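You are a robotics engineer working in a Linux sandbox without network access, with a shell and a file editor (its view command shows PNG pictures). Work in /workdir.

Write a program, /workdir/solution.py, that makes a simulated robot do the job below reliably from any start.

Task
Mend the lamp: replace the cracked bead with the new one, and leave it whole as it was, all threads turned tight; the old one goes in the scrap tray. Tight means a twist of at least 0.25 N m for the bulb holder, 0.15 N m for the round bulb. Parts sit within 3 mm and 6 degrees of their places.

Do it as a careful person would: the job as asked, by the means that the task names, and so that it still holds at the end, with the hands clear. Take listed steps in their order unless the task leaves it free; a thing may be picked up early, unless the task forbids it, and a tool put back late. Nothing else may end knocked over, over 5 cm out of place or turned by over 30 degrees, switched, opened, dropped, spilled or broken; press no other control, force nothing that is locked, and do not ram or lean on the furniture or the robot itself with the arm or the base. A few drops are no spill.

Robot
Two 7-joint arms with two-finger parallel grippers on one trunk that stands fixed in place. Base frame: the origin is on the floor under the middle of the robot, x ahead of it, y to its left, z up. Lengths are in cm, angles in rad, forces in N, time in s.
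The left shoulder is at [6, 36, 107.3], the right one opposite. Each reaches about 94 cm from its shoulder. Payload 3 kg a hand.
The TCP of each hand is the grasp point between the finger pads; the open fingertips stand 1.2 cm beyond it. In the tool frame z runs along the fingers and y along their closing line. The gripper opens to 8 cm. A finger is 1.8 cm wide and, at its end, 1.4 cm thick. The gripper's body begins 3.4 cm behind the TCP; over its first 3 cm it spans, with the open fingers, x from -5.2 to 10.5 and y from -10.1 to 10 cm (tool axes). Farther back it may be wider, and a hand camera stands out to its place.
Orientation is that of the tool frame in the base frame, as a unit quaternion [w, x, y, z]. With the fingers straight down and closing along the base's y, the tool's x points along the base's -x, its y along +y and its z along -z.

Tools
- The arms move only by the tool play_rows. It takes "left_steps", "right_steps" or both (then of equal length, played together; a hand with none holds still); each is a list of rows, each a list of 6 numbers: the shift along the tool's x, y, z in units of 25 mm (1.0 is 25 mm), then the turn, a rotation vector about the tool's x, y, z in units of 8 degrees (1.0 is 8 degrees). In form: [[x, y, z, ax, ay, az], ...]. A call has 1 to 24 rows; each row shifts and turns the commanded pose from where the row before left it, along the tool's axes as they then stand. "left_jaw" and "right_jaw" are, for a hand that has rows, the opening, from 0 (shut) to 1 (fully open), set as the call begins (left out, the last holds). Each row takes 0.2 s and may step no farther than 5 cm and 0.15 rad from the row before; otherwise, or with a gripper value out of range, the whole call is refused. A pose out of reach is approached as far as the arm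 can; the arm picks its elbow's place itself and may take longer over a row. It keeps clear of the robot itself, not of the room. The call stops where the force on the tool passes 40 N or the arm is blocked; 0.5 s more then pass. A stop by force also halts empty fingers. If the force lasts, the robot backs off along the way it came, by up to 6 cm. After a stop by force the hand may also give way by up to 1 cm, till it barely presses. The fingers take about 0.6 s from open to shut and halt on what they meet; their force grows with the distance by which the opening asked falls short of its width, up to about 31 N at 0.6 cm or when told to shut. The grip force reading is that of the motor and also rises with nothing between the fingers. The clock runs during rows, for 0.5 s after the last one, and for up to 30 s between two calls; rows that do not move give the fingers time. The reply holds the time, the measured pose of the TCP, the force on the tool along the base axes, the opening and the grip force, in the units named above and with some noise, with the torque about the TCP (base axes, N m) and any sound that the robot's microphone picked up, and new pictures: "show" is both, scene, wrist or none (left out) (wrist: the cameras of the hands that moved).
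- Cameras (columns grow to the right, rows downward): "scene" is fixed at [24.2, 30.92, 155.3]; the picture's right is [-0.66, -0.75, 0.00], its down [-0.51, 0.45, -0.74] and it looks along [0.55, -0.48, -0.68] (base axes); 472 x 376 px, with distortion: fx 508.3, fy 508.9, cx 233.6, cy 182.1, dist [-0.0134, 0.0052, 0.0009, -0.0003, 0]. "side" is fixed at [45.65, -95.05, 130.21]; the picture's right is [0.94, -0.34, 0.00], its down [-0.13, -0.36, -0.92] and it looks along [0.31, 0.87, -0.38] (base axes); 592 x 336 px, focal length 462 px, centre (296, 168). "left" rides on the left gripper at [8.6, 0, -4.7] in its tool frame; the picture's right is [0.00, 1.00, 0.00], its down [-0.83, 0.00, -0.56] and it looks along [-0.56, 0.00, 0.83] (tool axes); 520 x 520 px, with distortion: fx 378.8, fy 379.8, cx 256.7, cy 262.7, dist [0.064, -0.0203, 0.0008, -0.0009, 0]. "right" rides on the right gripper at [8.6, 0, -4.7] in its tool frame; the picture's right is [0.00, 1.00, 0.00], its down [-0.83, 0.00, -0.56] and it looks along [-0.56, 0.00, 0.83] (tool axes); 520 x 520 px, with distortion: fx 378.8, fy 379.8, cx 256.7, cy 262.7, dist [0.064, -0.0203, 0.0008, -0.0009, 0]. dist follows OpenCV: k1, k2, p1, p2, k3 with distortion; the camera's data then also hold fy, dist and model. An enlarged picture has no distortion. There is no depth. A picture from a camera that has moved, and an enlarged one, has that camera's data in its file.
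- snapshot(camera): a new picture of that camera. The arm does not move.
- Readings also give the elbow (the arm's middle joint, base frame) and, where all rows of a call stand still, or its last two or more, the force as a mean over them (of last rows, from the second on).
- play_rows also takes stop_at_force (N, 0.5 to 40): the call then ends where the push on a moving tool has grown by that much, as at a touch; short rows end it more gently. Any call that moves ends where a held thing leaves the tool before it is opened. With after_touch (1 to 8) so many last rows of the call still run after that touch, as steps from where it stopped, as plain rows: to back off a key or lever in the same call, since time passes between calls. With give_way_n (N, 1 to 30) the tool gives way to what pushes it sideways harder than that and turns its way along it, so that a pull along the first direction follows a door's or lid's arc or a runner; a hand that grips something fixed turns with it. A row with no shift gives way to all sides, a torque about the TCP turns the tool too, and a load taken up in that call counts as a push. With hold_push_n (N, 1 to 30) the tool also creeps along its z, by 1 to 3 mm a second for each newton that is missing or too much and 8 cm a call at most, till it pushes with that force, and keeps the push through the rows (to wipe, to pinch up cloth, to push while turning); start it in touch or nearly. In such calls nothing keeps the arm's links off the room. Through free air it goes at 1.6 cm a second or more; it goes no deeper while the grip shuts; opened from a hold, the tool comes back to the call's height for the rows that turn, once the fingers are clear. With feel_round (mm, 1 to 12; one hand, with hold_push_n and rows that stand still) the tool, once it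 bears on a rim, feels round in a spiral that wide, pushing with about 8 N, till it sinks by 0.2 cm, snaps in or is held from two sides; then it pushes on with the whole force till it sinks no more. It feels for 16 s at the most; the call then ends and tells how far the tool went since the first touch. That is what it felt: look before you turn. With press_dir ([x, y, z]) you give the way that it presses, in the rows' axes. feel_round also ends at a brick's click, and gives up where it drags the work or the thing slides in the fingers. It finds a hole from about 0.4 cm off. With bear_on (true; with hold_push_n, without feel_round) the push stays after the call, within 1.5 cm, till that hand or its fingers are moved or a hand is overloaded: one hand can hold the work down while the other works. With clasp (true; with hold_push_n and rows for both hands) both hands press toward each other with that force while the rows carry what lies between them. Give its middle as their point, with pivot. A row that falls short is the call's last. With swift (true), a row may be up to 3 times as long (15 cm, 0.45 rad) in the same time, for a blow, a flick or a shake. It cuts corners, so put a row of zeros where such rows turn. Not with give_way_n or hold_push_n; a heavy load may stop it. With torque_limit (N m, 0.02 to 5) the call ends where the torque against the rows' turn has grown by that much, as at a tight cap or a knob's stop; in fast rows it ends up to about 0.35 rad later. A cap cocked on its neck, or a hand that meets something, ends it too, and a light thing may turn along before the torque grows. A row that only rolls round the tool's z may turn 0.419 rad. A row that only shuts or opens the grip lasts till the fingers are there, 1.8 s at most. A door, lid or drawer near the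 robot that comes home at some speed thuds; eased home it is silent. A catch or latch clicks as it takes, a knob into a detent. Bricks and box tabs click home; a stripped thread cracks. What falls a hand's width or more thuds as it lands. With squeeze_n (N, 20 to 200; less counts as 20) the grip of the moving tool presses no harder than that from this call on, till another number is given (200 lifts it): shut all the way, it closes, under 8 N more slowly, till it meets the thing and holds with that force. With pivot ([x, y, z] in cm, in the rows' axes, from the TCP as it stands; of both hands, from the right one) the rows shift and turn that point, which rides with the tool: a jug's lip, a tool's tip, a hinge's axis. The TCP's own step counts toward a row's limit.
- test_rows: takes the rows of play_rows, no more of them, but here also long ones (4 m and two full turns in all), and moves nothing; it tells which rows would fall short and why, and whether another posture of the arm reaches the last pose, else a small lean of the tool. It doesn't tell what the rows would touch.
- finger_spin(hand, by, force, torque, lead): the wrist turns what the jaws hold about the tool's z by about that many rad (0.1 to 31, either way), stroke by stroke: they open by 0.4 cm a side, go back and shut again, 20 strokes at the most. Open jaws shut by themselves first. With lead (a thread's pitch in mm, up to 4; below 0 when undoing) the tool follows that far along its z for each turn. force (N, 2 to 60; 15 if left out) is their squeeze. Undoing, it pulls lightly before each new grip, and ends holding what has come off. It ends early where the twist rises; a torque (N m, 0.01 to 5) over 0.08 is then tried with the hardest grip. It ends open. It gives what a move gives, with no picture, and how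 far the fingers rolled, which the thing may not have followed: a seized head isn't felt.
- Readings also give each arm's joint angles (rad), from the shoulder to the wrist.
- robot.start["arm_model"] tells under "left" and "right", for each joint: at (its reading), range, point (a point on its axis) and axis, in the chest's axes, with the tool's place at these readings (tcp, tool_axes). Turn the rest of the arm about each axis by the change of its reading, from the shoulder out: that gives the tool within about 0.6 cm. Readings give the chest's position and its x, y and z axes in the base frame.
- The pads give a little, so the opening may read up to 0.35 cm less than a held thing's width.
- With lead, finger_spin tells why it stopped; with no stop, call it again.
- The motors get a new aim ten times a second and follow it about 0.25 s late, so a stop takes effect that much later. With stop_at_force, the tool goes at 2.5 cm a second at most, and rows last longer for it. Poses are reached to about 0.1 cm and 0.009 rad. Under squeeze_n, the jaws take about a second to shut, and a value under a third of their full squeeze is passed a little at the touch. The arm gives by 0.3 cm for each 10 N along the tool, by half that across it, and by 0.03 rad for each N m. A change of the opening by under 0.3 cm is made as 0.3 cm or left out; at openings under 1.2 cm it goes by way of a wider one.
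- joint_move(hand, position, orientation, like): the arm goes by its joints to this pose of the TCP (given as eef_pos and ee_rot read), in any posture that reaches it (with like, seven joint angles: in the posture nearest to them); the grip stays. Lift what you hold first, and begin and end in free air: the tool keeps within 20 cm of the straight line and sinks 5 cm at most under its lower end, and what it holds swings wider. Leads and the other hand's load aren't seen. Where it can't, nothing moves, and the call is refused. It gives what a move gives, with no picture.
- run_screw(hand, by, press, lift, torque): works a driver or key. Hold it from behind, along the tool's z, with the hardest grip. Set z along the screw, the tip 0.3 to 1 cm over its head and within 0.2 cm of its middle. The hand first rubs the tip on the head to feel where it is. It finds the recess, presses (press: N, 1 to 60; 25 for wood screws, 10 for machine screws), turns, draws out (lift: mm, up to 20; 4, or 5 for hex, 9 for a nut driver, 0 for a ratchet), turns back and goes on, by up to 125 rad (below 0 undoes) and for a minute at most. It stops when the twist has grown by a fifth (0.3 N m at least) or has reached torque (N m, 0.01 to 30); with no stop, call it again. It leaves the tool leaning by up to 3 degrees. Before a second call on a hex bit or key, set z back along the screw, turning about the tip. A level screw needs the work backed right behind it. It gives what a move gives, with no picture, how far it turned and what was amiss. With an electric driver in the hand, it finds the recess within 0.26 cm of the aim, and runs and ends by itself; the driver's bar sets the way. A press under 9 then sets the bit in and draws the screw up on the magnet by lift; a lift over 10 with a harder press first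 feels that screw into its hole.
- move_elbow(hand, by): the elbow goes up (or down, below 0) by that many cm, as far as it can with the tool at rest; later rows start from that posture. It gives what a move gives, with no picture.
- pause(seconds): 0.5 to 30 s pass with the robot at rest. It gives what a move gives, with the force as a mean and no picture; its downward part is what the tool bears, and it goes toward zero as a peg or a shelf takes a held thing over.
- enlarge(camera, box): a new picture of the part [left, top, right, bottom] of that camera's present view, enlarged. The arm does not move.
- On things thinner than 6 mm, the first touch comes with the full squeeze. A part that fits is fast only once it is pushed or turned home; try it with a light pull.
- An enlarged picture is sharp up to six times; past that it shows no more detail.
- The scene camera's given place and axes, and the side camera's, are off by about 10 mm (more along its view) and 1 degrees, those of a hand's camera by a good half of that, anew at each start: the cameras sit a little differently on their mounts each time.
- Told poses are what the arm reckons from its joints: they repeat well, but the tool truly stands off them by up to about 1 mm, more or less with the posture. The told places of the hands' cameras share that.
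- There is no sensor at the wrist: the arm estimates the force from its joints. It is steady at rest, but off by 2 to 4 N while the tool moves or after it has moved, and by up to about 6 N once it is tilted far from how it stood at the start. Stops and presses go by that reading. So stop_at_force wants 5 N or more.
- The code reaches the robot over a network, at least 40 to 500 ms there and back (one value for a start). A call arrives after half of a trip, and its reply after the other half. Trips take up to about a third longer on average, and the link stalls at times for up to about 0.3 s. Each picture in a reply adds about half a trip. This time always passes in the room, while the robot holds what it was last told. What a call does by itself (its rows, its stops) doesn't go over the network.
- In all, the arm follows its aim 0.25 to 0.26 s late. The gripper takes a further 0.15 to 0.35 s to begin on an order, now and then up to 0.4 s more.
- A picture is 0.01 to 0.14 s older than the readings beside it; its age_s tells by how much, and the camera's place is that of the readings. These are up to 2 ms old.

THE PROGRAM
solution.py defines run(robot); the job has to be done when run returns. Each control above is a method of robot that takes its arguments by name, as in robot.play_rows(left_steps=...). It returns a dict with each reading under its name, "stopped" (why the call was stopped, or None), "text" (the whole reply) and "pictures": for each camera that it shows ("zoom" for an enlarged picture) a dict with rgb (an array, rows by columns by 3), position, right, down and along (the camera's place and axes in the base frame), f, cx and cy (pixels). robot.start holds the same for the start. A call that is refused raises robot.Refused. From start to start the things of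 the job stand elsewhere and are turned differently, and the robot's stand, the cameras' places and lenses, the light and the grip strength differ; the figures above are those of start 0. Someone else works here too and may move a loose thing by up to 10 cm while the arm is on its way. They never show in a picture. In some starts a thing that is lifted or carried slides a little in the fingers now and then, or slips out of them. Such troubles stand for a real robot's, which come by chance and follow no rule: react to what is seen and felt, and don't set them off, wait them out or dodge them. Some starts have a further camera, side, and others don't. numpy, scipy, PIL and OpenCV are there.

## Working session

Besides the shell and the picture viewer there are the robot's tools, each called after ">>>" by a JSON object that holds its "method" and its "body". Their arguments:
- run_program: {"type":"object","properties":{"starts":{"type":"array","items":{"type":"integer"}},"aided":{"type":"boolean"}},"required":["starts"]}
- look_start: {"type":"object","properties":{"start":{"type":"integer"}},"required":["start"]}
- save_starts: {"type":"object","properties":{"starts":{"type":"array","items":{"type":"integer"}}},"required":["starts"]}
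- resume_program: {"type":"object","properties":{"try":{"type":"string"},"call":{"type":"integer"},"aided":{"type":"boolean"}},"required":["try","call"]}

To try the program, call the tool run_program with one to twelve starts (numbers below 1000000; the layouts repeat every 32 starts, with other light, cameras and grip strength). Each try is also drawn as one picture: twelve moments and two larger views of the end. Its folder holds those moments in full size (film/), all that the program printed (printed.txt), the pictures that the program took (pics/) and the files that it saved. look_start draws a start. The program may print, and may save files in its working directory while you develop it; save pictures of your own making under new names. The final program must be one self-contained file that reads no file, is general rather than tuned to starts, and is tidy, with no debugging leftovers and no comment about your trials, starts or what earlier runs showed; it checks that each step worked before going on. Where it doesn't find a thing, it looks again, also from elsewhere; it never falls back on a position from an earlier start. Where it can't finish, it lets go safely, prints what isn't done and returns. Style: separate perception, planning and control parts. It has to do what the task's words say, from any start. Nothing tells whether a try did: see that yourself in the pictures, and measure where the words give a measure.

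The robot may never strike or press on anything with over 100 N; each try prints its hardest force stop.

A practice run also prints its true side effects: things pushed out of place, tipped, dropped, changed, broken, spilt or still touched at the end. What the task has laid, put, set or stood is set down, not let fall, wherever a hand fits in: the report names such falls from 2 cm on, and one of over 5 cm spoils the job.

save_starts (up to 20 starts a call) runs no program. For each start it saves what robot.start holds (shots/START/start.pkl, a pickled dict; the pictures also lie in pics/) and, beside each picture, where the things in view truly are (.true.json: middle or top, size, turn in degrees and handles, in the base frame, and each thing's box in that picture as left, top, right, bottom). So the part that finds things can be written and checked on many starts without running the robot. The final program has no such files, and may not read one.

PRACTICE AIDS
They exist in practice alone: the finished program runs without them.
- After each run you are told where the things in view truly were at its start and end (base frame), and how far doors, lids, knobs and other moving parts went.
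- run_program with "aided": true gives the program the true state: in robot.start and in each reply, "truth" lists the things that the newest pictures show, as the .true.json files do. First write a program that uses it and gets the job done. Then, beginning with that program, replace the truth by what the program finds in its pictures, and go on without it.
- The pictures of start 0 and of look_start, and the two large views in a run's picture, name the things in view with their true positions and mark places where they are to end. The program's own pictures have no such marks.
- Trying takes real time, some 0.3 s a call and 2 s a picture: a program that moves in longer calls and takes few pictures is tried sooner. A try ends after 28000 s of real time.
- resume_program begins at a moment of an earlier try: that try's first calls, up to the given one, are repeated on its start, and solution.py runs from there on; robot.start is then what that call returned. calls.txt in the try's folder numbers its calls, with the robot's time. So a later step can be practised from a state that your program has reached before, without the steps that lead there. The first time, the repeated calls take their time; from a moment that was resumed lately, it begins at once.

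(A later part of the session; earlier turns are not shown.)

>>> {"method": "run_program", "body": {"starts": [16,20,1001,1002,1003,1004,1005,1006,1007,1009,1010,1011], "aided": true}}

```text
start 16: the program ran to its end; ended at 1087 s after 499 calls; force stops 0; side effects: none; picture: runs/027_start16/film.png
truly, at the start (base frame, cm): marble lamp foot middle [77.4, -5.3, 80.5], turned -88.0 degrees; orange bead middle [77.2, -5.3, 77.9], turned -88.0 degrees; brass ring middle [77.2, -5.3, 80.1], turned -88.0 degrees; new bead middle [75.6, 9.4, 75.7], turned 139.0 degrees; brass ring middle [77.2, -5.3, 84.5], turned -88.0 degrees; black collar middle [77.2, -5.3, 85.6], turned -88.0 degrees; green enamel shade middle [77.2, -5.3, 89.1], turned -88.0 degrees; bulb holder middle [77.2, -5.3, 87.9], turned -88.0 degrees; round bulb middle [77.2, -5.3, 91.5], turned -88.0 degrees; cracked bead middle [77.2, -5.3, 82.3], turned -88.0 degrees; scrap top [86.7, 9.4, 74.4], turned 7.0 degrees; drying tea towel middle [68.9, 49.8, 118.6], its own corners [[69.4, 38.9, 106.8], [69.6, 60.9, 108.5], [68.3, 59.8, 107.4], [68.7, 37.9, 109.3]], 6% lying open; drying tea towel middle [77.0, 49.1, 95.2], its own corners [[78.3, 36.8, 85.4], [78.2, 59.2, 85.2], [76.4, 60.7, 84.1], [76.3, 38.3, 83.9]], 5% lying open
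truly, at the end (base frame, cm): marble lamp foot middle [77.0, -5.3, 80.5], turned -90.0 degrees; orange bead middle [76.8, -5.3, 77.9], turned -90.0 degrees; brass ring middle [76.7, -5.3, 80.1], turned -90.0 degrees; new bead middle [76.8, -5.3, 82.3], turned -161.0 degrees; brass ring middle [76.8, -5.3, 84.5], turned -87.0 degrees; black collar middle [76.8, -5.3, 85.6], turned -152.0 degrees; green enamel shade middle [76.8, -5.4, 89.1], turned 161.0 degrees; bulb holder middle [76.8, -5.3, 87.9], turned 168.0 degrees; round bulb middle [76.8, -5.3, 91.5], turned 168.0 degrees; cracked bead middle [86.3, 10.3, 76.1], turned -7.0 degrees; scrap top [86.4, 9.6, 74.4], turned 7.0 degrees; drying tea towel middle [68.9, 49.8, 118.6], its own corners [[69.4, 38.9, 106.8], [69.6, 60.9, 108.5], [68.3, 59.8, 107.4], [68.7, 37.9, 109.3]], 6% lying open
Trouble with taking the collar off: the collar slipped out of the fingers.
Trouble with taking the ring off: the ring slipped out of the fingers.
The lamp is mended, tight to 0.62 N m, and the cracked bead is in the scrap tray.

start 20: the program ran to its end; ended at 555 s after 276 calls; force stops 0; side effects: none; picture: runs/027_start20/film.png
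truly, at the start (base frame, cm): marble lamp foot middle [67.2, -1.1, 80.5], turned -58.0 degrees; orange bead middle [67.0, -1.2, 77.9], turned -58.0 degrees; brass ring middle [67.0, -1.2, 80.1], turned -58.0 degrees; new bead middle [81.1, 14.7, 75.7], turned -180.0 degrees; brass ring middle [67.0, -1.2, 84.5], turned -58.0 degrees; black collar middle [67.0, -1.2, 85.6], turned -58.0 degrees; green enamel shade middle [67.0, -1.2, 89.1], turned -58.0 degrees; bulb holder middle [67.0, -1.2, 87.9], turned -58.0 degrees; round bulb middle [67.0, -1.2, 91.5], turned -58.0 degrees; cracked bead middle [67.0, -1.2, 82.3], turned -58.0 degrees; scrap top [83.2, 1.9, 74.4], turned -97.0 degrees; drying tea towel middle [63.9, 54.8, 118.6], its own corners [[64.4, 43.9, 106.8], [64.6, 65.9, 108.5], [63.3, 64.8, 107.4], [63.7, 42.9, 109.3]], 6% lying open; drying tea towel middle [72.0, 54.1, 95.2], its own corners [[73.3, 41.8, 85.4], [73.2, 64.2, 85.2], [71.4, 65.7, 84.1], [71.3, 43.3, 83.9]], 5% lying open
truly, at the end (base frame, cm): marble lamp foot middle [66.7, -1.0, 80.5], turned -58.0 degrees; orange bead middle [66.5, -1.1, 77.9], turned -57.0 degrees; brass ring middle [66.5, -1.1, 80.1], turned -58.0 degrees; new bead middle [66.5, -1.1, 82.3], turned 124.0 degrees; brass ring middle [64.6, -4.0, 76.7], turned -72.0 degrees; black collar middle [63.5, -35.6, 74.6], turned -87.0 degrees; green enamel shade middle [67.8, -20.5, 76.9], turned -157.0 degrees; bulb holder middle [67.8, -20.5, 75.7], turned -136.0 degrees; round bulb middle [67.8, -20.5, 79.3], turned -136.0 degrees; cracked bead middle [82.9, 1.8, 76.1], turned -145.0 degrees; scrap top [83.0, 1.9, 74.4], turned -96.0 degrees; drying tea towel middle [63.9, 54.8, 118.6], its own corners [[64.4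, 43.9, 106.8], [64.6, 65.9, 108.5], [63.3, 64.8, 107.4], [63.7, 42.9, 109.3]], 6% lying open; drying tea towel middle [72.0, 54.1, 95.2], its own corners [[73.3, 41.8, 85.4], [73.2, 64.2, 85.2], [71.4, 65.7, 84.1], [71.3, 43.3, 83.9]], 5% lying open
Trouble with putting the ring on: the ring slipped out of the fingers.
Trouble with putting the ring on: there is no room to take the ring.
Trouble with putting the ring on: there is no room to take the ring.
Trouble with putting the ring on: there is no room to take the ring.
Trouble with putting the ring on: there is no room to take the ring.
The lamp is not mended: the work stopped at putting the ring on.

start 1001: the program ran to its end; ended at 786 s after 413 calls; force stops 0; side effects: none; picture: runs/027_start1001/film.png
truly, at the start (base frame, cm): marble lamp foot middle [68.0, -30.3, 80.5], turned -75.0 degrees; orange bead middle [67.8, -30.3, 77.9], turned -75.0 degrees; brass ring middle [67.8, -30.3, 80.1], turned -75.0 degrees; new bead middle [72.5, -18.3, 75.7], turned -115.0 degrees; brass ring middle [67.8, -30.3, 84.5], turned -75.0 degrees; black collar middle [67.8, -30.3, 85.6], turned -75.0 degrees; green enamel shade middle [67.8, -30.3, 89.1], turned -75.0 degrees; bulb holder middle [67.8, -30.3, 87.9], turned -75.0 degrees; round bulb middle [67.8, -30.3, 91.5], turned -75.0 degrees; cracked bead middle [67.8, -30.3, 82.3], turned -75.0 degrees; scrap top [83.1, -14.7, 74.4], turned -99.0 degrees
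truly, at the end (base frame, cm): marble lamp foot middle [67.8, -30.7, 80.5], turned -81.0 degrees; orange bead middle [67.6, -30.7, 77.9], turned -81.0 degrees; brass ring middle [67.6, -30.7, 80.1], turned -81.0 degrees; new bead middle [67.7, -30.6, 82.3], turned 161.0 degrees; brass ring middle [67.6, -30.7, 84.5], turned -80.0 degrees; black collar middle [67.6, -30.7, 85.6], turned -83.0 degrees; green enamel shade middle [67.6, -30.7, 89.1], turned 168.0 degrees; bulb holder middle [67.6, -30.7, 87.9], turned 178.0 degrees; round bulb middle [67.6, -30.7, 91.5], turned 178.0 degrees; cracked bead middle [82.3, -15.3, 76.1], turned 80.0 degrees; scrap top [83.1, -14.7, 74.4], turned -99.0 degrees; drying tea towel middle [63.9, 34.8, 118.6], its own corners [[64.4, 23.9, 106.8], [64.6, 45.9, 108.5], [63.3, 44.8, 107.4], [63.7, 22.9, 109.3]], 6% lying open; drying tea towel middle [72.0, 34.1, 95.2], its own corners [[73.3, 21.8, 85.4], [73.2, 44.2, 85.2], [71.4, 45.7, 84.1], [71.3, 23.3, 83.9]], 5% lying open
The lamp is mended, tight to 0.55 N m, and the cracked bead is in the scrap tray.

start 1002: the program ran to its end; ended at 805 s after 476 calls; force stops 0; side effects: none; picture: runs/027_start1002/film.png
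truly, at the start (base frame, cm): marble lamp foot middle [72.4, -13.3, 80.5], turned -60.0 degrees; orange bead middle [72.2, -13.4, 77.9], turned -60.0 degrees; brass ring middle [72.2, -13.4, 80.1], turned -60.0 degrees; new bead middle [68.9, 4.3, 75.7], turned 5.0 degrees; brass ring middle [72.2, -13.4, 84.5], turned -60.0 degrees; black collar middle [72.2, -13.4, 85.6], turned -60.0 degrees; green enamel shade middle [72.2, -13.4, 89.1], turned -60.0 degrees; bulb holder middle [72.2, -13.4, 87.9], turned -60.0 degrees; round bulb middle [72.2, -13.4, 91.5], turned -60.0 degrees; cracked bead middle [72.2, -13.4, 82.3], turned -60.0 degrees; scrap top [86.7, 2.9, 74.4], turned -85.0 degrees; drying tea towel middle [68.9, 44.8, 118.6], its own corners [[69.4, 33.9, 106.8], [69.6, 55.9, 108.5], [68.3, 54.8, 107.4], [68.7, 32.9, 109.3]], 6% lying open; drying tea towel middle [77.0, 44.1, 95.2], its own corners [[78.3, 31.8, 85.4], [78.2, 54.2, 85.2], [76.4, 55.7, 84.1], [76.3, 33.3, 83.9]], 5% lying open
truly, at the end (base frame, cm): marble lamp foot middle [72.5, -13.4, 80.5], turned -65.0 degrees; orange bead middle [72.4, -13.5, 77.9], turned -65.0 degrees; brass ring middle [72.4, -13.5, 80.1], turned -65.0 degrees; new bead middle [72.4, -13.4, 82.3], turned -3.0 degrees; brass ring middle [72.4, -13.5, 84.5], turned -64.0 degrees; black collar middle [72.4, -13.5, 85.6], turned -66.0 degrees; green enamel shade middle [72.3, -13.5, 89.1], turned 175.0 degrees; bulb holder middle [72.4, -13.5, 87.9], turned -177.0 degrees; round bulb middle [72.4, -13.5, 91.5], turned -177.0 degrees; cracked bead middle [87.9, 3.2, 76.1], turned 65.0 degrees; scrap top [86.8, 3.0, 74.4], turned -85.0 degrees; drying tea towel middle [68.9, 44.8, 118.6], its own corners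 [[69.4, 33.9, 106.8], [69.6, 55.9, 108.5], [68.3, 54.8, 107.4], [68.7, 32.9, 109.3]], 6% lying open; drying tea towel middle [77.0, 44.1, 95.2], its own corners [[78.3, 31.8, 85.4], [78.2, 54.2, 85.2], [76.4, 55.7, 84.1], [76.3, 33.3, 83.9]], 5% lying open
The lamp is mended, tight to 0.74 N m, and the cracked bead is in the scrap tray.

start 1003: the program ran to its end; ended at 731 s after 449 calls; force stops 0; side effects: none; picture: runs/027_start1003/film.png
truly, at the start (base frame, cm): marble lamp foot middle [63.5, -15.5, 80.5], turned -122.0 degrees; orange bead middle [63.4, -15.4, 77.9], turned -122.0 degrees; brass ring middle [63.4, -15.4, 80.1], turned -122.0 degrees; new bead middle [78.0, 3.7, 75.7], turned -45.0 degrees; brass ring middle [63.4, -15.4, 84.5], turned -122.0 degrees; black collar middle [63.4, -15.4, 85.6], turned -122.0 degrees; green enamel shade middle [63.4, -15.4, 89.1], turned -122.0 degrees; bulb holder middle [63.4, -15.4, 87.9], turned -122.0 degrees; round bulb middle [63.4, -15.4, 91.5], turned -122.0 degrees; cracked bead middle [63.4, -15.4, 82.3], turned -122.0 degrees; scrap top [79.7, -8.6, 74.4], turned 99.0 degrees; silver valve middle [80.2, -44.7, 79.1], turned -90.0 degrees; silver valve middle [80.2, -51.3, 79.1], turned -90.0 degrees
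truly, at the end (base frame, cm): marble lamp foot middle [63.9, -15.2, 80.5], turned -127.0 degrees; orange bead middle [63.8, -15.1, 77.9], turned -127.0 degrees; brass ring middle [63.8, -15.1, 80.1], turned -128.0 degrees; new bead middle [63.8, -15.0, 82.3], turned -68.0 degrees; brass ring middle [63.8, -15.1, 84.5], turned -128.0 degrees; black collar middle [63.8, -15.0, 85.6], turned -128.0 degrees; green enamel shade middle [63.8, -15.0, 89.1], turned 123.0 degrees; bulb holder middle [63.7, -15.1, 87.9], turned 130.0 degrees; round bulb middle [63.7, -15.1, 91.5], turned 130.0 degrees; cracked bead middle [80.9, -9.5, 76.1], turned -108.0 degrees; scrap top [79.7, -8.6, 74.4], turned 99.0 degrees; drying tea towel middle [63.9, 44.8, 118.6], its own corners [[64.4, 33.9, 106.8], [64.6, 55.9, 108.5], [63.3, 54.8, 107.4], [63.7, 32.9, 109.3]], 6% lying open; drying tea towel middle [72.0, 44.1, 95.2], its own corners [[73.3, 31.8, 85.4], [73.2, 54.2, 85.2], [71.4, 55.7, 84.1], [71.3, 33.3, 83.9]], 5% lying open
The lamp is mended, tight to 0.56 N m, and the cracked bead is in the scrap tray.

start 1004: the program ran to its end; ended at 811 s after 477 calls; force stops 0; side effects: none; picture: runs/027_start1004/film.png
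truly, at the start (base frame, cm): marble lamp foot middle [76.5, -7.1, 80.5], turned -91.0 degrees; orange bead middle [76.3, -7.1, 77.9], turned -91.0 degrees; brass ring middle [76.3, -7.1, 80.1], turned -91.0 degrees; new bead middle [65.0, 10.9, 75.7], turned -110.0 degrees; brass ring middle [76.3, -7.1, 84.5], turned -91.0 degrees; black collar middle [76.3, -7.1, 85.6], turned -91.0 degrees; green enamel shade middle [76.3, -7.1, 89.1], turned -91.0 degrees; bulb holder middle [76.3, -7.1, 87.9], turned -91.0 degrees; round bulb middle [76.3, -7.1, 91.5], turned -91.0 degrees; cracked bead middle [76.3, -7.1, 82.3], turned -91.0 degrees; scrap top [78.3, 6.4, 74.4], turned 84.0 degrees; drying tea towel middle [63.9, 49.8, 118.6], its own corners [[64.4, 38.9, 106.8], [64.6, 60.9, 108.5], [63.3, 59.8, 107.4], [63.7, 37.9, 109.3]], 6% lying open; drying tea towel middle [72.0, 49.1, 95.2], its own corners [[73.3, 36.8, 85.4], [73.2, 59.2, 85.2], [71.4, 60.7, 84.1], [71.3, 38.3, 83.9]], 5% lying open; silver valve middle [80.2, -39.7, 79.1], turned -90.0 degrees; silver valve middle [80.2, -46.3, 79.1], turned -90.0 degrees
truly, at the end (base frame, cm): marble lamp foot middle [77.2, -6.5, 80.5], turned -100.0 degrees; orange bead middle [77.0, -6.5, 77.9], turned -101.0 degrees; brass ring middle [77.0, -6.5, 80.1], turned -101.0 degrees; new bead middle [77.0, -6.4, 82.3], turned -76.0 degrees; brass ring middle [77.0, -6.4, 84.5], turned -98.0 degrees; black collar middle [77.0, -6.4, 85.6], turned -98.0 degrees; green enamel shade middle [76.9, -6.5, 89.1], turned 44.0 degrees; bulb holder middle [77.0, -6.5, 87.9], turned 50.0 degrees; round bulb middle [77.0, -6.5, 91.5], turned 50.0 degrees; cracked bead middle [77.8, 6.0, 76.1], turned -9.0 degrees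; scrap top [78.3, 6.4, 74.4], turned 84.0 degrees; drying tea towel middle [63.9, 49.8, 118.6], its own corners [[64.4, 38.9, 106.8], [64.6, 60.9, 108.5], [63.3, 59.8, 107.4], [63.7, 37.9, 109.3]], 6% lying open; drying tea towel middle [72.0, 49.1, 95.2], its own corners [[73.3, 36.8, 85.4], [73.2, 59.2, 85.2], [71.4, 60.7, 84.1], [71.3, 38.3, 83.9]], 5% lying open
Trouble with taking the ring off: the ring slipped out of the fingers.
Trouble with putting the new bead on: the new bead slipped out of the fingers.
The lamp is mended, tight to 0.57 N m, and the cracked bead is in the scrap tray.

start 1005: the program ran to its end; ended at 750 s after 416 calls; force stops 0; side effects: none; picture: runs/027_start1005/film.png
truly, at the start (base frame, cm): marble lamp foot middle [71.0, -17.4, 80.5], turned -80.0 degrees; orange bead middle [70.8, -17.4, 77.9], turned -80.0 degrees; brass ring middle [70.8, -17.4, 80.1], turned -80.0 degrees; new bead middle [71.8, -4.9, 75.7], turned -137.0 degrees; brass ring middle [70.8, -17.4, 84.5], turned -80.0 degrees; black collar middle [70.8, -17.4, 85.6], turned -80.0 degrees; green enamel shade middle [70.8, -17.4, 89.1], turned -80.0 degrees; bulb holder middle [70.8, -17.4, 87.9], turned -80.0 degrees; round bulb middle [70.8, -17.4, 91.5], turned -80.0 degrees; cracked bead middle [70.8, -17.4, 82.3], turned -80.0 degrees; scrap top [84.3, -13.3, 74.4], turned -95.0 degrees; drying tea towel middle [68.9, 34.8, 118.6], its own corners [[69.4, 23.9, 106.8], [69.6, 45.9, 108.5], [68.3, 44.8, 107.4], [68.7, 22.9, 109.3]], 6% lying open; drying tea towel middle [77.0, 34.1, 95.2], its own corners [[78.3, 21.8, 85.4], [78.2, 44.2, 85.2], [76.4, 45.7, 84.1], [76.3, 23.3, 83.9]], 5% lying open
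truly, at the end (base frame, cm): marble lamp foot middle [71.1, -17.1, 80.5], turned -81.0 degrees; orange bead middle [70.9, -17.1, 77.9], turned -82.0 degrees; brass ring middle [70.9, -17.1, 80.1], turned -82.0 degrees; new bead middle [71.0, -17.1, 82.3], turned 166.0 degrees; brass ring middle [70.9, -17.1, 84.5], turned -88.0 degrees; black collar middle [70.9, -17.1, 85.6], turned -94.0 degrees; green enamel shade middle [70.9, -17.1, 89.1], turned 164.0 degrees; bulb holder middle [70.9, -17.1, 87.9], turned 174.0 degrees; round bulb middle [70.9, -17.1, 91.5], turned 174.0 degrees; cracked bead middle [85.6, -13.8, 76.1], turned 156.0 degrees; scrap top [84.3, -13.3, 74.4], turned -95.0 degrees; drying tea towel middle [68.9, 34.8, 118.6], its own corners [[69.4, 23.9, 106.8], [69.6, 45.9, 108.5], [68.3, 44.8, 107.4], [68.7, 22.9, 109.3]], 6% lying open
The lamp is mended, tight to 0.60 N m, and the cracked bead is in the scrap tray.

start 1006: the program ran to its end; ended at 766 s after 422 calls; force stops 0; side effects: none; picture: runs/027_start1006/film.png
truly, at the start (base frame, cm): marble lamp foot middle [65.3, -13.0, 80.5], turned -93.0 degrees; orange bead middle [65.1, -13.0, 77.9], turned -93.0 degrees; brass ring middle [65.1, -13.0, 80.1], turned -93.0 degrees; new bead middle [83.2, -24.6, 75.7], turned -174.0 degrees; brass ring middle [65.1, -13.0, 84.5], turned -93.0 degrees; black collar middle [65.1, -13.0, 85.6], turned -93.0 degrees; green enamel shade middle [65.1, -13.0, 89.1], turned -93.0 degrees; bulb holder middle [65.1, -13.0, 87.9], turned -93.0 degrees; round bulb middle [65.1, -13.0, 91.5], turned -93.0 degrees; cracked bead middle [65.1, -13.0, 82.3], turned -93.0 degrees; scrap top [81.2, -14.3, 74.4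], turned -112.0 degrees; drying tea towel middle [63.9, 34.8, 118.6], its own corners [[64.4, 23.9, 106.8], [64.6, 45.9, 108.5], [63.3, 44.8, 107.4], [63.7, 22.9, 109.3]], 6% lying open; drying tea towel middle [72.0, 34.1, 95.2], its own corners [[73.3, 21.8, 85.4], [73.2, 44.2, 85.2], [71.4, 45.7, 84.1], [71.3, 23.3, 83.9]], 5% lying open; bulb stand middle [80.0, -33.0, 75.0], turned -90.0 degrees
truly, at the end (base frame, cm): marble lamp foot middle [64.6, -13.5, 80.5], turned -104.0 degrees; orange bead middle [64.5, -13.5, 77.9], turned -104.0 degrees; brass ring middle [64.5, -13.5, 80.1], turned -104.0 degrees; new bead middle [64.3, -13.5, 82.3], turned 170.0 degrees; brass ring middle [64.4, -13.5, 84.5], turned -118.0 degrees; black collar middle [64.4, -13.5, 85.6], turned -93.0 degrees; green enamel shade middle [64.4, -13.4, 89.1], turned 154.0 degrees; bulb holder middle [64.4, -13.5, 87.9], turned 160.0 degrees; round bulb middle [64.4, -13.5, 91.5], turned 160.0 degrees; cracked bead middle [82.6, -14.4, 76.1], turned -50.0 degrees; scrap top [81.2, -14.3, 74.4], turned -112.0 degrees; drying tea towel middle [63.9, 34.8, 118.6], its own corners [[64.4, 23.9, 106.8], [64.6, 45.9, 108.5], [63.3, 44.8, 107.4], [63.7, 22.9, 109.3]], 6% lying open; drying tea towel middle [72.0, 34.1, 95.2], its own corners [[73.3, 21.8, 85.4], [73.2, 44.2, 85.2], [71.4, 45.7, 84.1], [71.3, 23.3, 83.9]], 5% lying open
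The lamp is mended, tight to 0.54 N m, and the cracked bead is in the scrap tray.

start 1007: the program ran to its end; ended at 922 s after 543 calls; force stops 0; side effects: none; picture: runs/027_start1007/film.png
truly, at the start (base frame, cm): marble lamp foot middle [69.7, -12.3, 80.5], turned -69.0 degrees; orange bead middle [69.5, -12.4, 77.9], turned -69.0 degrees; brass ring middle [69.5, -12.4, 80.1], turned -69.0 degrees; new bead middle [85.7, -2.4, 75.7], turned -162.0 degrees; brass ring middle [69.5, -12.4, 84.5], turned -69.0 degrees; black collar middle [69.5, -12.4, 85.6], turned -69.0 degrees; green enamel shade middle [69.5, -12.4, 89.1], turned -69.0 degrees; bulb holder middle [69.5, -12.4, 87.9], turned -69.0 degrees; round bulb middle [69.5, -12.4, 91.5], turned -69.0 degrees; cracked bead middle [69.5, -12.4, 82.3], turned -69.0 degrees; scrap top [69.0, 3.8, 74.4], turned 103.0 degrees; drying tea towel middle [68.9, 44.8, 118.6], its own corners [[69.4, 33.9, 106.8], [69.6, 55.9, 108.5], [68.3, 54.8, 107.4], [68.7, 32.9, 109.3]], 6% lying open; drying tea towel middle [77.0, 44.1, 95.2], its own corners [[78.3, 31.8, 85.4], [78.2, 54.2, 85.2], [76.4, 55.7, 84.1], [76.3, 33.3, 83.9]], 5% lying open; scrap tray middle [69.0, 3.8, 75.1], turned 103.0 degrees
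truly, at the end (base frame, cm): marble lamp foot middle [69.9, -12.4, 80.5], turned -73.0 degrees; orange bead middle [69.7, -12.4, 77.9], turned -74.0 degrees; brass ring middle [69.7, -12.4, 80.1], turned -74.0 degrees; new bead middle [69.8, -12.4, 82.3], turned -16.0 degrees; brass ring middle [69.7, -12.5, 84.5], turned -74.0 degrees; black collar middle [69.7, -12.5, 85.6], turned -74.0 degrees; green enamel shade middle [69.6, -12.4, 89.1], turned 162.0 degrees; bulb holder middle [69.7, -12.4, 87.9], turned 178.0 degrees; round bulb middle [69.7, -12.4, 91.5], turned 178.0 degrees; cracked bead middle [70.0, 3.4, 76.1], turned -40.0 degrees; scrap top [69.0, 3.8, 74.4], turned 103.0 degrees; drying tea towel middle [68.9, 44.8, 118.6], its own corners [[69.4, 33.9, 106.8], [69.6, 55.9, 108.5], [68.3, 54.8, 107.4], [68.7, 32.9, 109.3]], 6% lying open; drying tea towel middle [77.0, 44.1, 95.2], its own corners [[78.3, 31.8, 85.4], [78.2, 54.2, 85.2], [76.4, 55.7, 84.1], [76.3, 33.3, 83.9]], 5% lying open
The lamp is mended, tight to 0.82 N m, and the cracked bead is in the scrap tray.

start 1009: the program ran to its end; ended at 741 s after 415 calls; force stops 0; side effects: none; picture: runs/027_start1009/film.png
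truly, at the start (base frame, cm): marble lamp foot middle [68.3, -15.2, 80.5], turned -69.0 degrees; orange bead middle [68.1, -15.3, 77.9], turned -69.0 degrees; brass ring middle [68.1, -15.3, 80.1], turned -69.0 degrees; new bead middle [68.4, 0.2, 75.7], turned 160.0 degrees; brass ring middle [68.1, -15.3, 84.5], turned -69.0 degrees; black collar middle [68.1, -15.3, 85.6], turned -69.0 degrees; green enamel shade middle [68.1, -15.3, 89.1], turned -69.0 degrees; bulb holder middle [68.1, -15.3, 87.9], turned -69.0 degrees; round bulb middle [68.1, -15.3, 91.5], turned -69.0 degrees; cracked bead middle [68.1, -15.3, 82.3], turned -69.0 degrees; scrap top [82.8, -7.7, 74.4], turned -93.0 degrees; drying tea towel middle [63.9, 39.8, 118.6], its own corners [[64.4, 28.9, 106.8], [64.6, 50.9, 108.5], [63.3, 49.8, 107.4], [63.7, 27.9, 109.3]], 6% lying open; drying tea towel middle [72.0, 39.1, 95.2], its own corners [[73.3, 26.8, 85.4], [73.2, 49.2, 85.2], [71.4, 50.7, 84.1], [71.3, 28.3, 83.9]], 5% lying open
truly, at the end (base frame, cm): marble lamp foot middle [68.2, -14.3, 80.5], turned -71.0 degrees; orange bead middle [68.0, -14.4, 77.9], turned -71.0 degrees; brass ring middle [68.0, -14.4, 80.1], turned -71.0 degrees; new bead middle [68.0, -14.4, 82.3], turned 146.0 degrees; brass ring middle [68.1, -14.4, 84.5], turned -70.0 degrees; black collar middle [68.0, -14.4, 85.6], turned -71.0 degrees; green enamel shade middle [67.9, -14.3, 89.1], turned 179.0 degrees; bulb holder middle [68.0, -14.4, 87.9], turned -176.0 degrees; round bulb middle [68.0, -14.4, 91.5], turned -176.0 degrees; cracked bead middle [84.7, -6.3, 76.1], turned 11.0 degrees; scrap top [82.9, -7.7, 74.4], turned -94.0 degrees; drying tea towel middle [63.9, 39.8, 118.6], its own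 corners [[64.4, 28.9, 106.8], [64.6, 50.9, 108.5], [63.3, 49.8, 107.4], [63.7, 27.9, 109.3]], 6% lying open; drying tea towel middle [72.0, 39.1, 95.2], its own corners [[73.3, 26.8, 85.4], [73.2, 49.2, 85.2], [71.4, 50.7, 84.1], [71.3, 28.3, 83.9]], 5% lying open
The lamp is mended, tight to 0.51 N m, and the cracked bead is in the scrap tray.

start 1010: the program ran to its end; ended at 836 s after 503 calls; force stops 0; side effects: none; picture: runs/027_start1010/film.png
truly, at the start (base frame, cm): marble lamp foot middle [70.4, -21.1, 80.5], turned -99.0 degrees; orange bead middle [70.2, -21.0, 77.9], turned -99.0 degrees; brass ring middle [70.2, -21.0, 80.1], turned -99.0 degrees; new bead middle [71.4, -4.4, 75.7], turned -36.0 degrees; brass ring middle [70.2, -21.0, 84.5], turned -99.0 degrees; black collar middle [70.2, -21.0, 85.6], turned -99.0 degrees; green enamel shade middle [70.2, -21.0, 89.1], turned -99.0 degrees; bulb holder middle [70.2, -21.0, 87.9], turned -99.0 degrees; round bulb middle [70.2, -21.0, 91.5], turned -99.0 degrees; cracked bead middle [70.2, -21.0, 82.3], turned -99.0 degrees; scrap top [88.5, -13.2, 74.4], turned 144.0 degrees; drying tea towel middle [68.9, 34.8, 118.6], its own corners [[69.4, 23.9, 106.8], [69.6, 45.9, 108.5], [68.3, 44.8, 107.4], [68.7, 22.9, 109.3]], 6% lying open; drying tea towel middle [77.0, 34.1, 95.2], its own corners [[78.3, 21.8, 85.4], [78.2, 44.2, 85.2], [76.4, 45.7, 84.1], [76.3, 23.3, 83.9]], 5% lying open
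truly, at the end (base frame, cm): marble lamp foot middle [71.4, -22.1, 80.5], turned -93.0 degrees; orange bead middle [71.2, -22.1, 77.9], turned -94.0 degrees; brass ring middle [71.2, -22.1, 80.1], turned -94.0 degrees; new bead middle [71.1, -22.1, 82.3], turned -113.0 degrees; brass ring middle [71.2, -22.1, 84.5], turned -73.0 degrees; black collar middle [71.2, -22.1, 85.6], turned -98.0 degrees; green enamel shade middle [71.2, -22.1, 89.1], turned 134.0 degrees; bulb holder middle [71.2, -22.1, 87.9], turned 149.0 degrees; round bulb middle [71.2, -22.1, 91.5], turned 149.0 degrees; cracked bead middle [87.7, -13.7, 76.1], turned 131.0 degrees; scrap top [88.5, -13.2, 74.4], turned 144.0 degrees; drying tea towel middle [68.9, 34.8, 118.6], its own corners [[69.4, 23.9, 106.8], [69.6, 45.9, 108.5], [68.3, 44.8, 107.4], [68.7, 22.9, 109.3]], 6% lying open
The lamp is mended, tight to 0.61 N m, and the cracked bead is in the scrap tray.

start 1011: the program ran to its end; ended at 746 s after 460 calls; force stops 0; side effects: none; picture: runs/027_start1011/film.png
truly, at the start (base frame, cm): marble lamp foot middle [75.6, -8.0, 80.5], turned -93.0 degrees; orange bead middle [75.4, -8.0, 77.9], turned -93.0 degrees; brass ring middle [75.4, -8.0, 80.1], turned -93.0 degrees; new bead middle [59.9, 12.3, 75.7], turned 86.0 degrees; brass ring middle [75.4, -8.0, 84.5], turned -93.0 degrees; black collar middle [75.4, -8.0, 85.6], turned -93.0 degrees; green enamel shade middle [75.4, -8.0, 89.1], turned -93.0 degrees; bulb holder middle [75.4, -8.0, 87.9], turned -93.0 degrees; round bulb middle [75.4, -8.0, 91.5], turned -93.0 degrees; cracked bead middle [75.4, -8.0, 82.3], turned -93.0 degrees; scrap top [76.6, 7.6, 74.4], turned 7.0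 degrees; drying tea towel middle [63.9, 49.8, 118.6], its own corners [[64.4, 38.9, 106.8], [64.6, 60.9, 108.5], [63.3, 59.8, 107.4], [63.7, 37.9, 109.3]], 6% lying open
truly, at the end (base frame, cm): marble lamp foot middle [77.2, -8.5, 80.5], turned -91.0 degrees; orange bead middle [77.0, -8.5, 77.9], turned -92.0 degrees; brass ring middle [77.0, -8.5, 80.1], turned -92.0 degrees; new bead middle [77.0, -8.5, 82.3], turned 149.0 degrees; brass ring middle [77.0, -8.5, 84.5], turned 104.0 degrees; black collar middle [77.0, -8.5, 85.6], turned -108.0 degrees; green enamel shade middle [77.0, -8.6, 89.1], turned 149.0 degrees; bulb holder middle [77.0, -8.5, 87.9], turned 157.0 degrees; round bulb middle [77.0, -8.5, 91.5], turned 157.0 degrees; cracked bead middle [77.9, 9.4, 76.1], turned -131.0 degrees; scrap top [76.6, 7.6, 74.4], turned 7.0 degrees; drying tea towel middle [63.9, 49.8, 118.6], its own corners [[64.4, 38.9, 106.8], [64.6, 60.9, 108.5], [63.3, 59.8, 107.4], [63.7, 37.9, 109.3]], 6% lying open; drying tea towel middle [72.0, 49.1, 95.2], its own corners [[73.3, 36.8, 85.4], [73.2, 59.2, 85.2], [71.4, 60.7, 84.1], [71.3, 38.3, 83.9]], 5% lying open
The lamp is mended, tight to 0.57 N m, and the cracked bead is in the scrap tray.
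```

```bash
cd /workdir && ls && wc -l src/*.py && cat dev/build.sh && python dev/sumry.py 027 | cut -c1-220 | head -60
```

```text
bak
dev
montage.py
old
pics
runs
shots
solution.py
src
start0
tools_summary.py
view
  180 src/00_head.py
  528 src/10_perception.py
  325 src/20_planning.py
  168 src/30_control.py
  526 src/40_job.py
 1727 total
#!/bin/bash
cd /workdir
S="src/00_head.py src/10_perception.py src/20_planning.py src/30_control.py src/40_job.py"
case $1 in
 dev) cat $S dev/hooks.py $2 > solution.py;;
 final) cat $S > solution.py;;
esac
python -c "import ast;ast.parse(open('solution.py').read())" && wc -l solution.py
027_start16 t 1085.7 calls 494 looks 14 left probes [1, 1, 1, 1] Mmax 0.49 foot -88>-90 hold -102 unseen {'collar': 5, 'ring': 3}
      [149] set_aside Trouble the collar slipped out of the fingers
      [174] set_aside Trouble the ring slipped out of the fingers
         MOVED scrap [86.7  9.4 74.4] -> [86.4  9.6 74.4]
027_start20 t 554.5 calls 273 looks 4 left probes [1] Mmax 0.03 foot -58>-57 hold 79 unseen {'new bead': 4}
      [254] put_on_rod Trouble the ring slipped out of the fingers
      [259] make_room Trouble there is no room to take the ring
      [262] make_room Trouble there is no room to take the ring
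      [265] make_room Trouble there is no room to take the ring
      [268] make_room Trouble there is no room to take the ring
027_start1001 t 785.6 calls 412 looks 0  probes [1, 1, 1, 1] Mmax 0.42 foot -75>-81 hold -101 unseen {}
027_start1002 t 804.6 calls 475 looks 2 left probes [1, 1, 1, 1] Mmax 0.84 foot -60>-65 hold -112 unseen {}
027_start1003 t 731.0 calls 448 looks 0  probes [1, 1, 5, 1] Mmax 0.69 foot -122>-127 hold -103 unseen {'new bead': 3}
027_start1004 t 810.3 calls 476 looks 0  probes [1, 5, 1, 1] Mmax 0.33 foot -91>-100 hold 150 unseen {}
      [164] lift Trouble the ring slipped out of the fingers
      [216] put_on_rod Trouble the new bead slipped out of the fingers
027_start1005 t 749.1 calls 415 looks 0  probes [1, 1, 1, 1] Mmax 0.76 foot -80>-81 hold -105 unseen {}
027_start1006 t 765.7 calls 421 looks 2  probes [1, 1, 1, 1] Mmax 0.55 foot -93>-104 hold -96 unseen {'collar': 2}
027_start1007 t 921.6 calls 542 looks 0  probes [1, 1, 1, 1] Mmax 0.77 foot -69>-73 hold -109 unseen {'new bead': 3}
027_start1009 t 740.9 calls 414 looks 0  probes [1, 1, 1, 1] Mmax 0.3 foot -69>-71 hold -105 unseen {}
027_start1010 t 836.0 calls 502 looks 0  probes [1, 1, 1, 1] Mmax 0.8 foot -99>-93 hold -118 unseen {}
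027_start1011 t 745.9 calls 459 looks 1  probes [1, 1, 1, 1] Mmax 0.39 foot -93>-91 hold -112 unseen {'new bead': 2}
```

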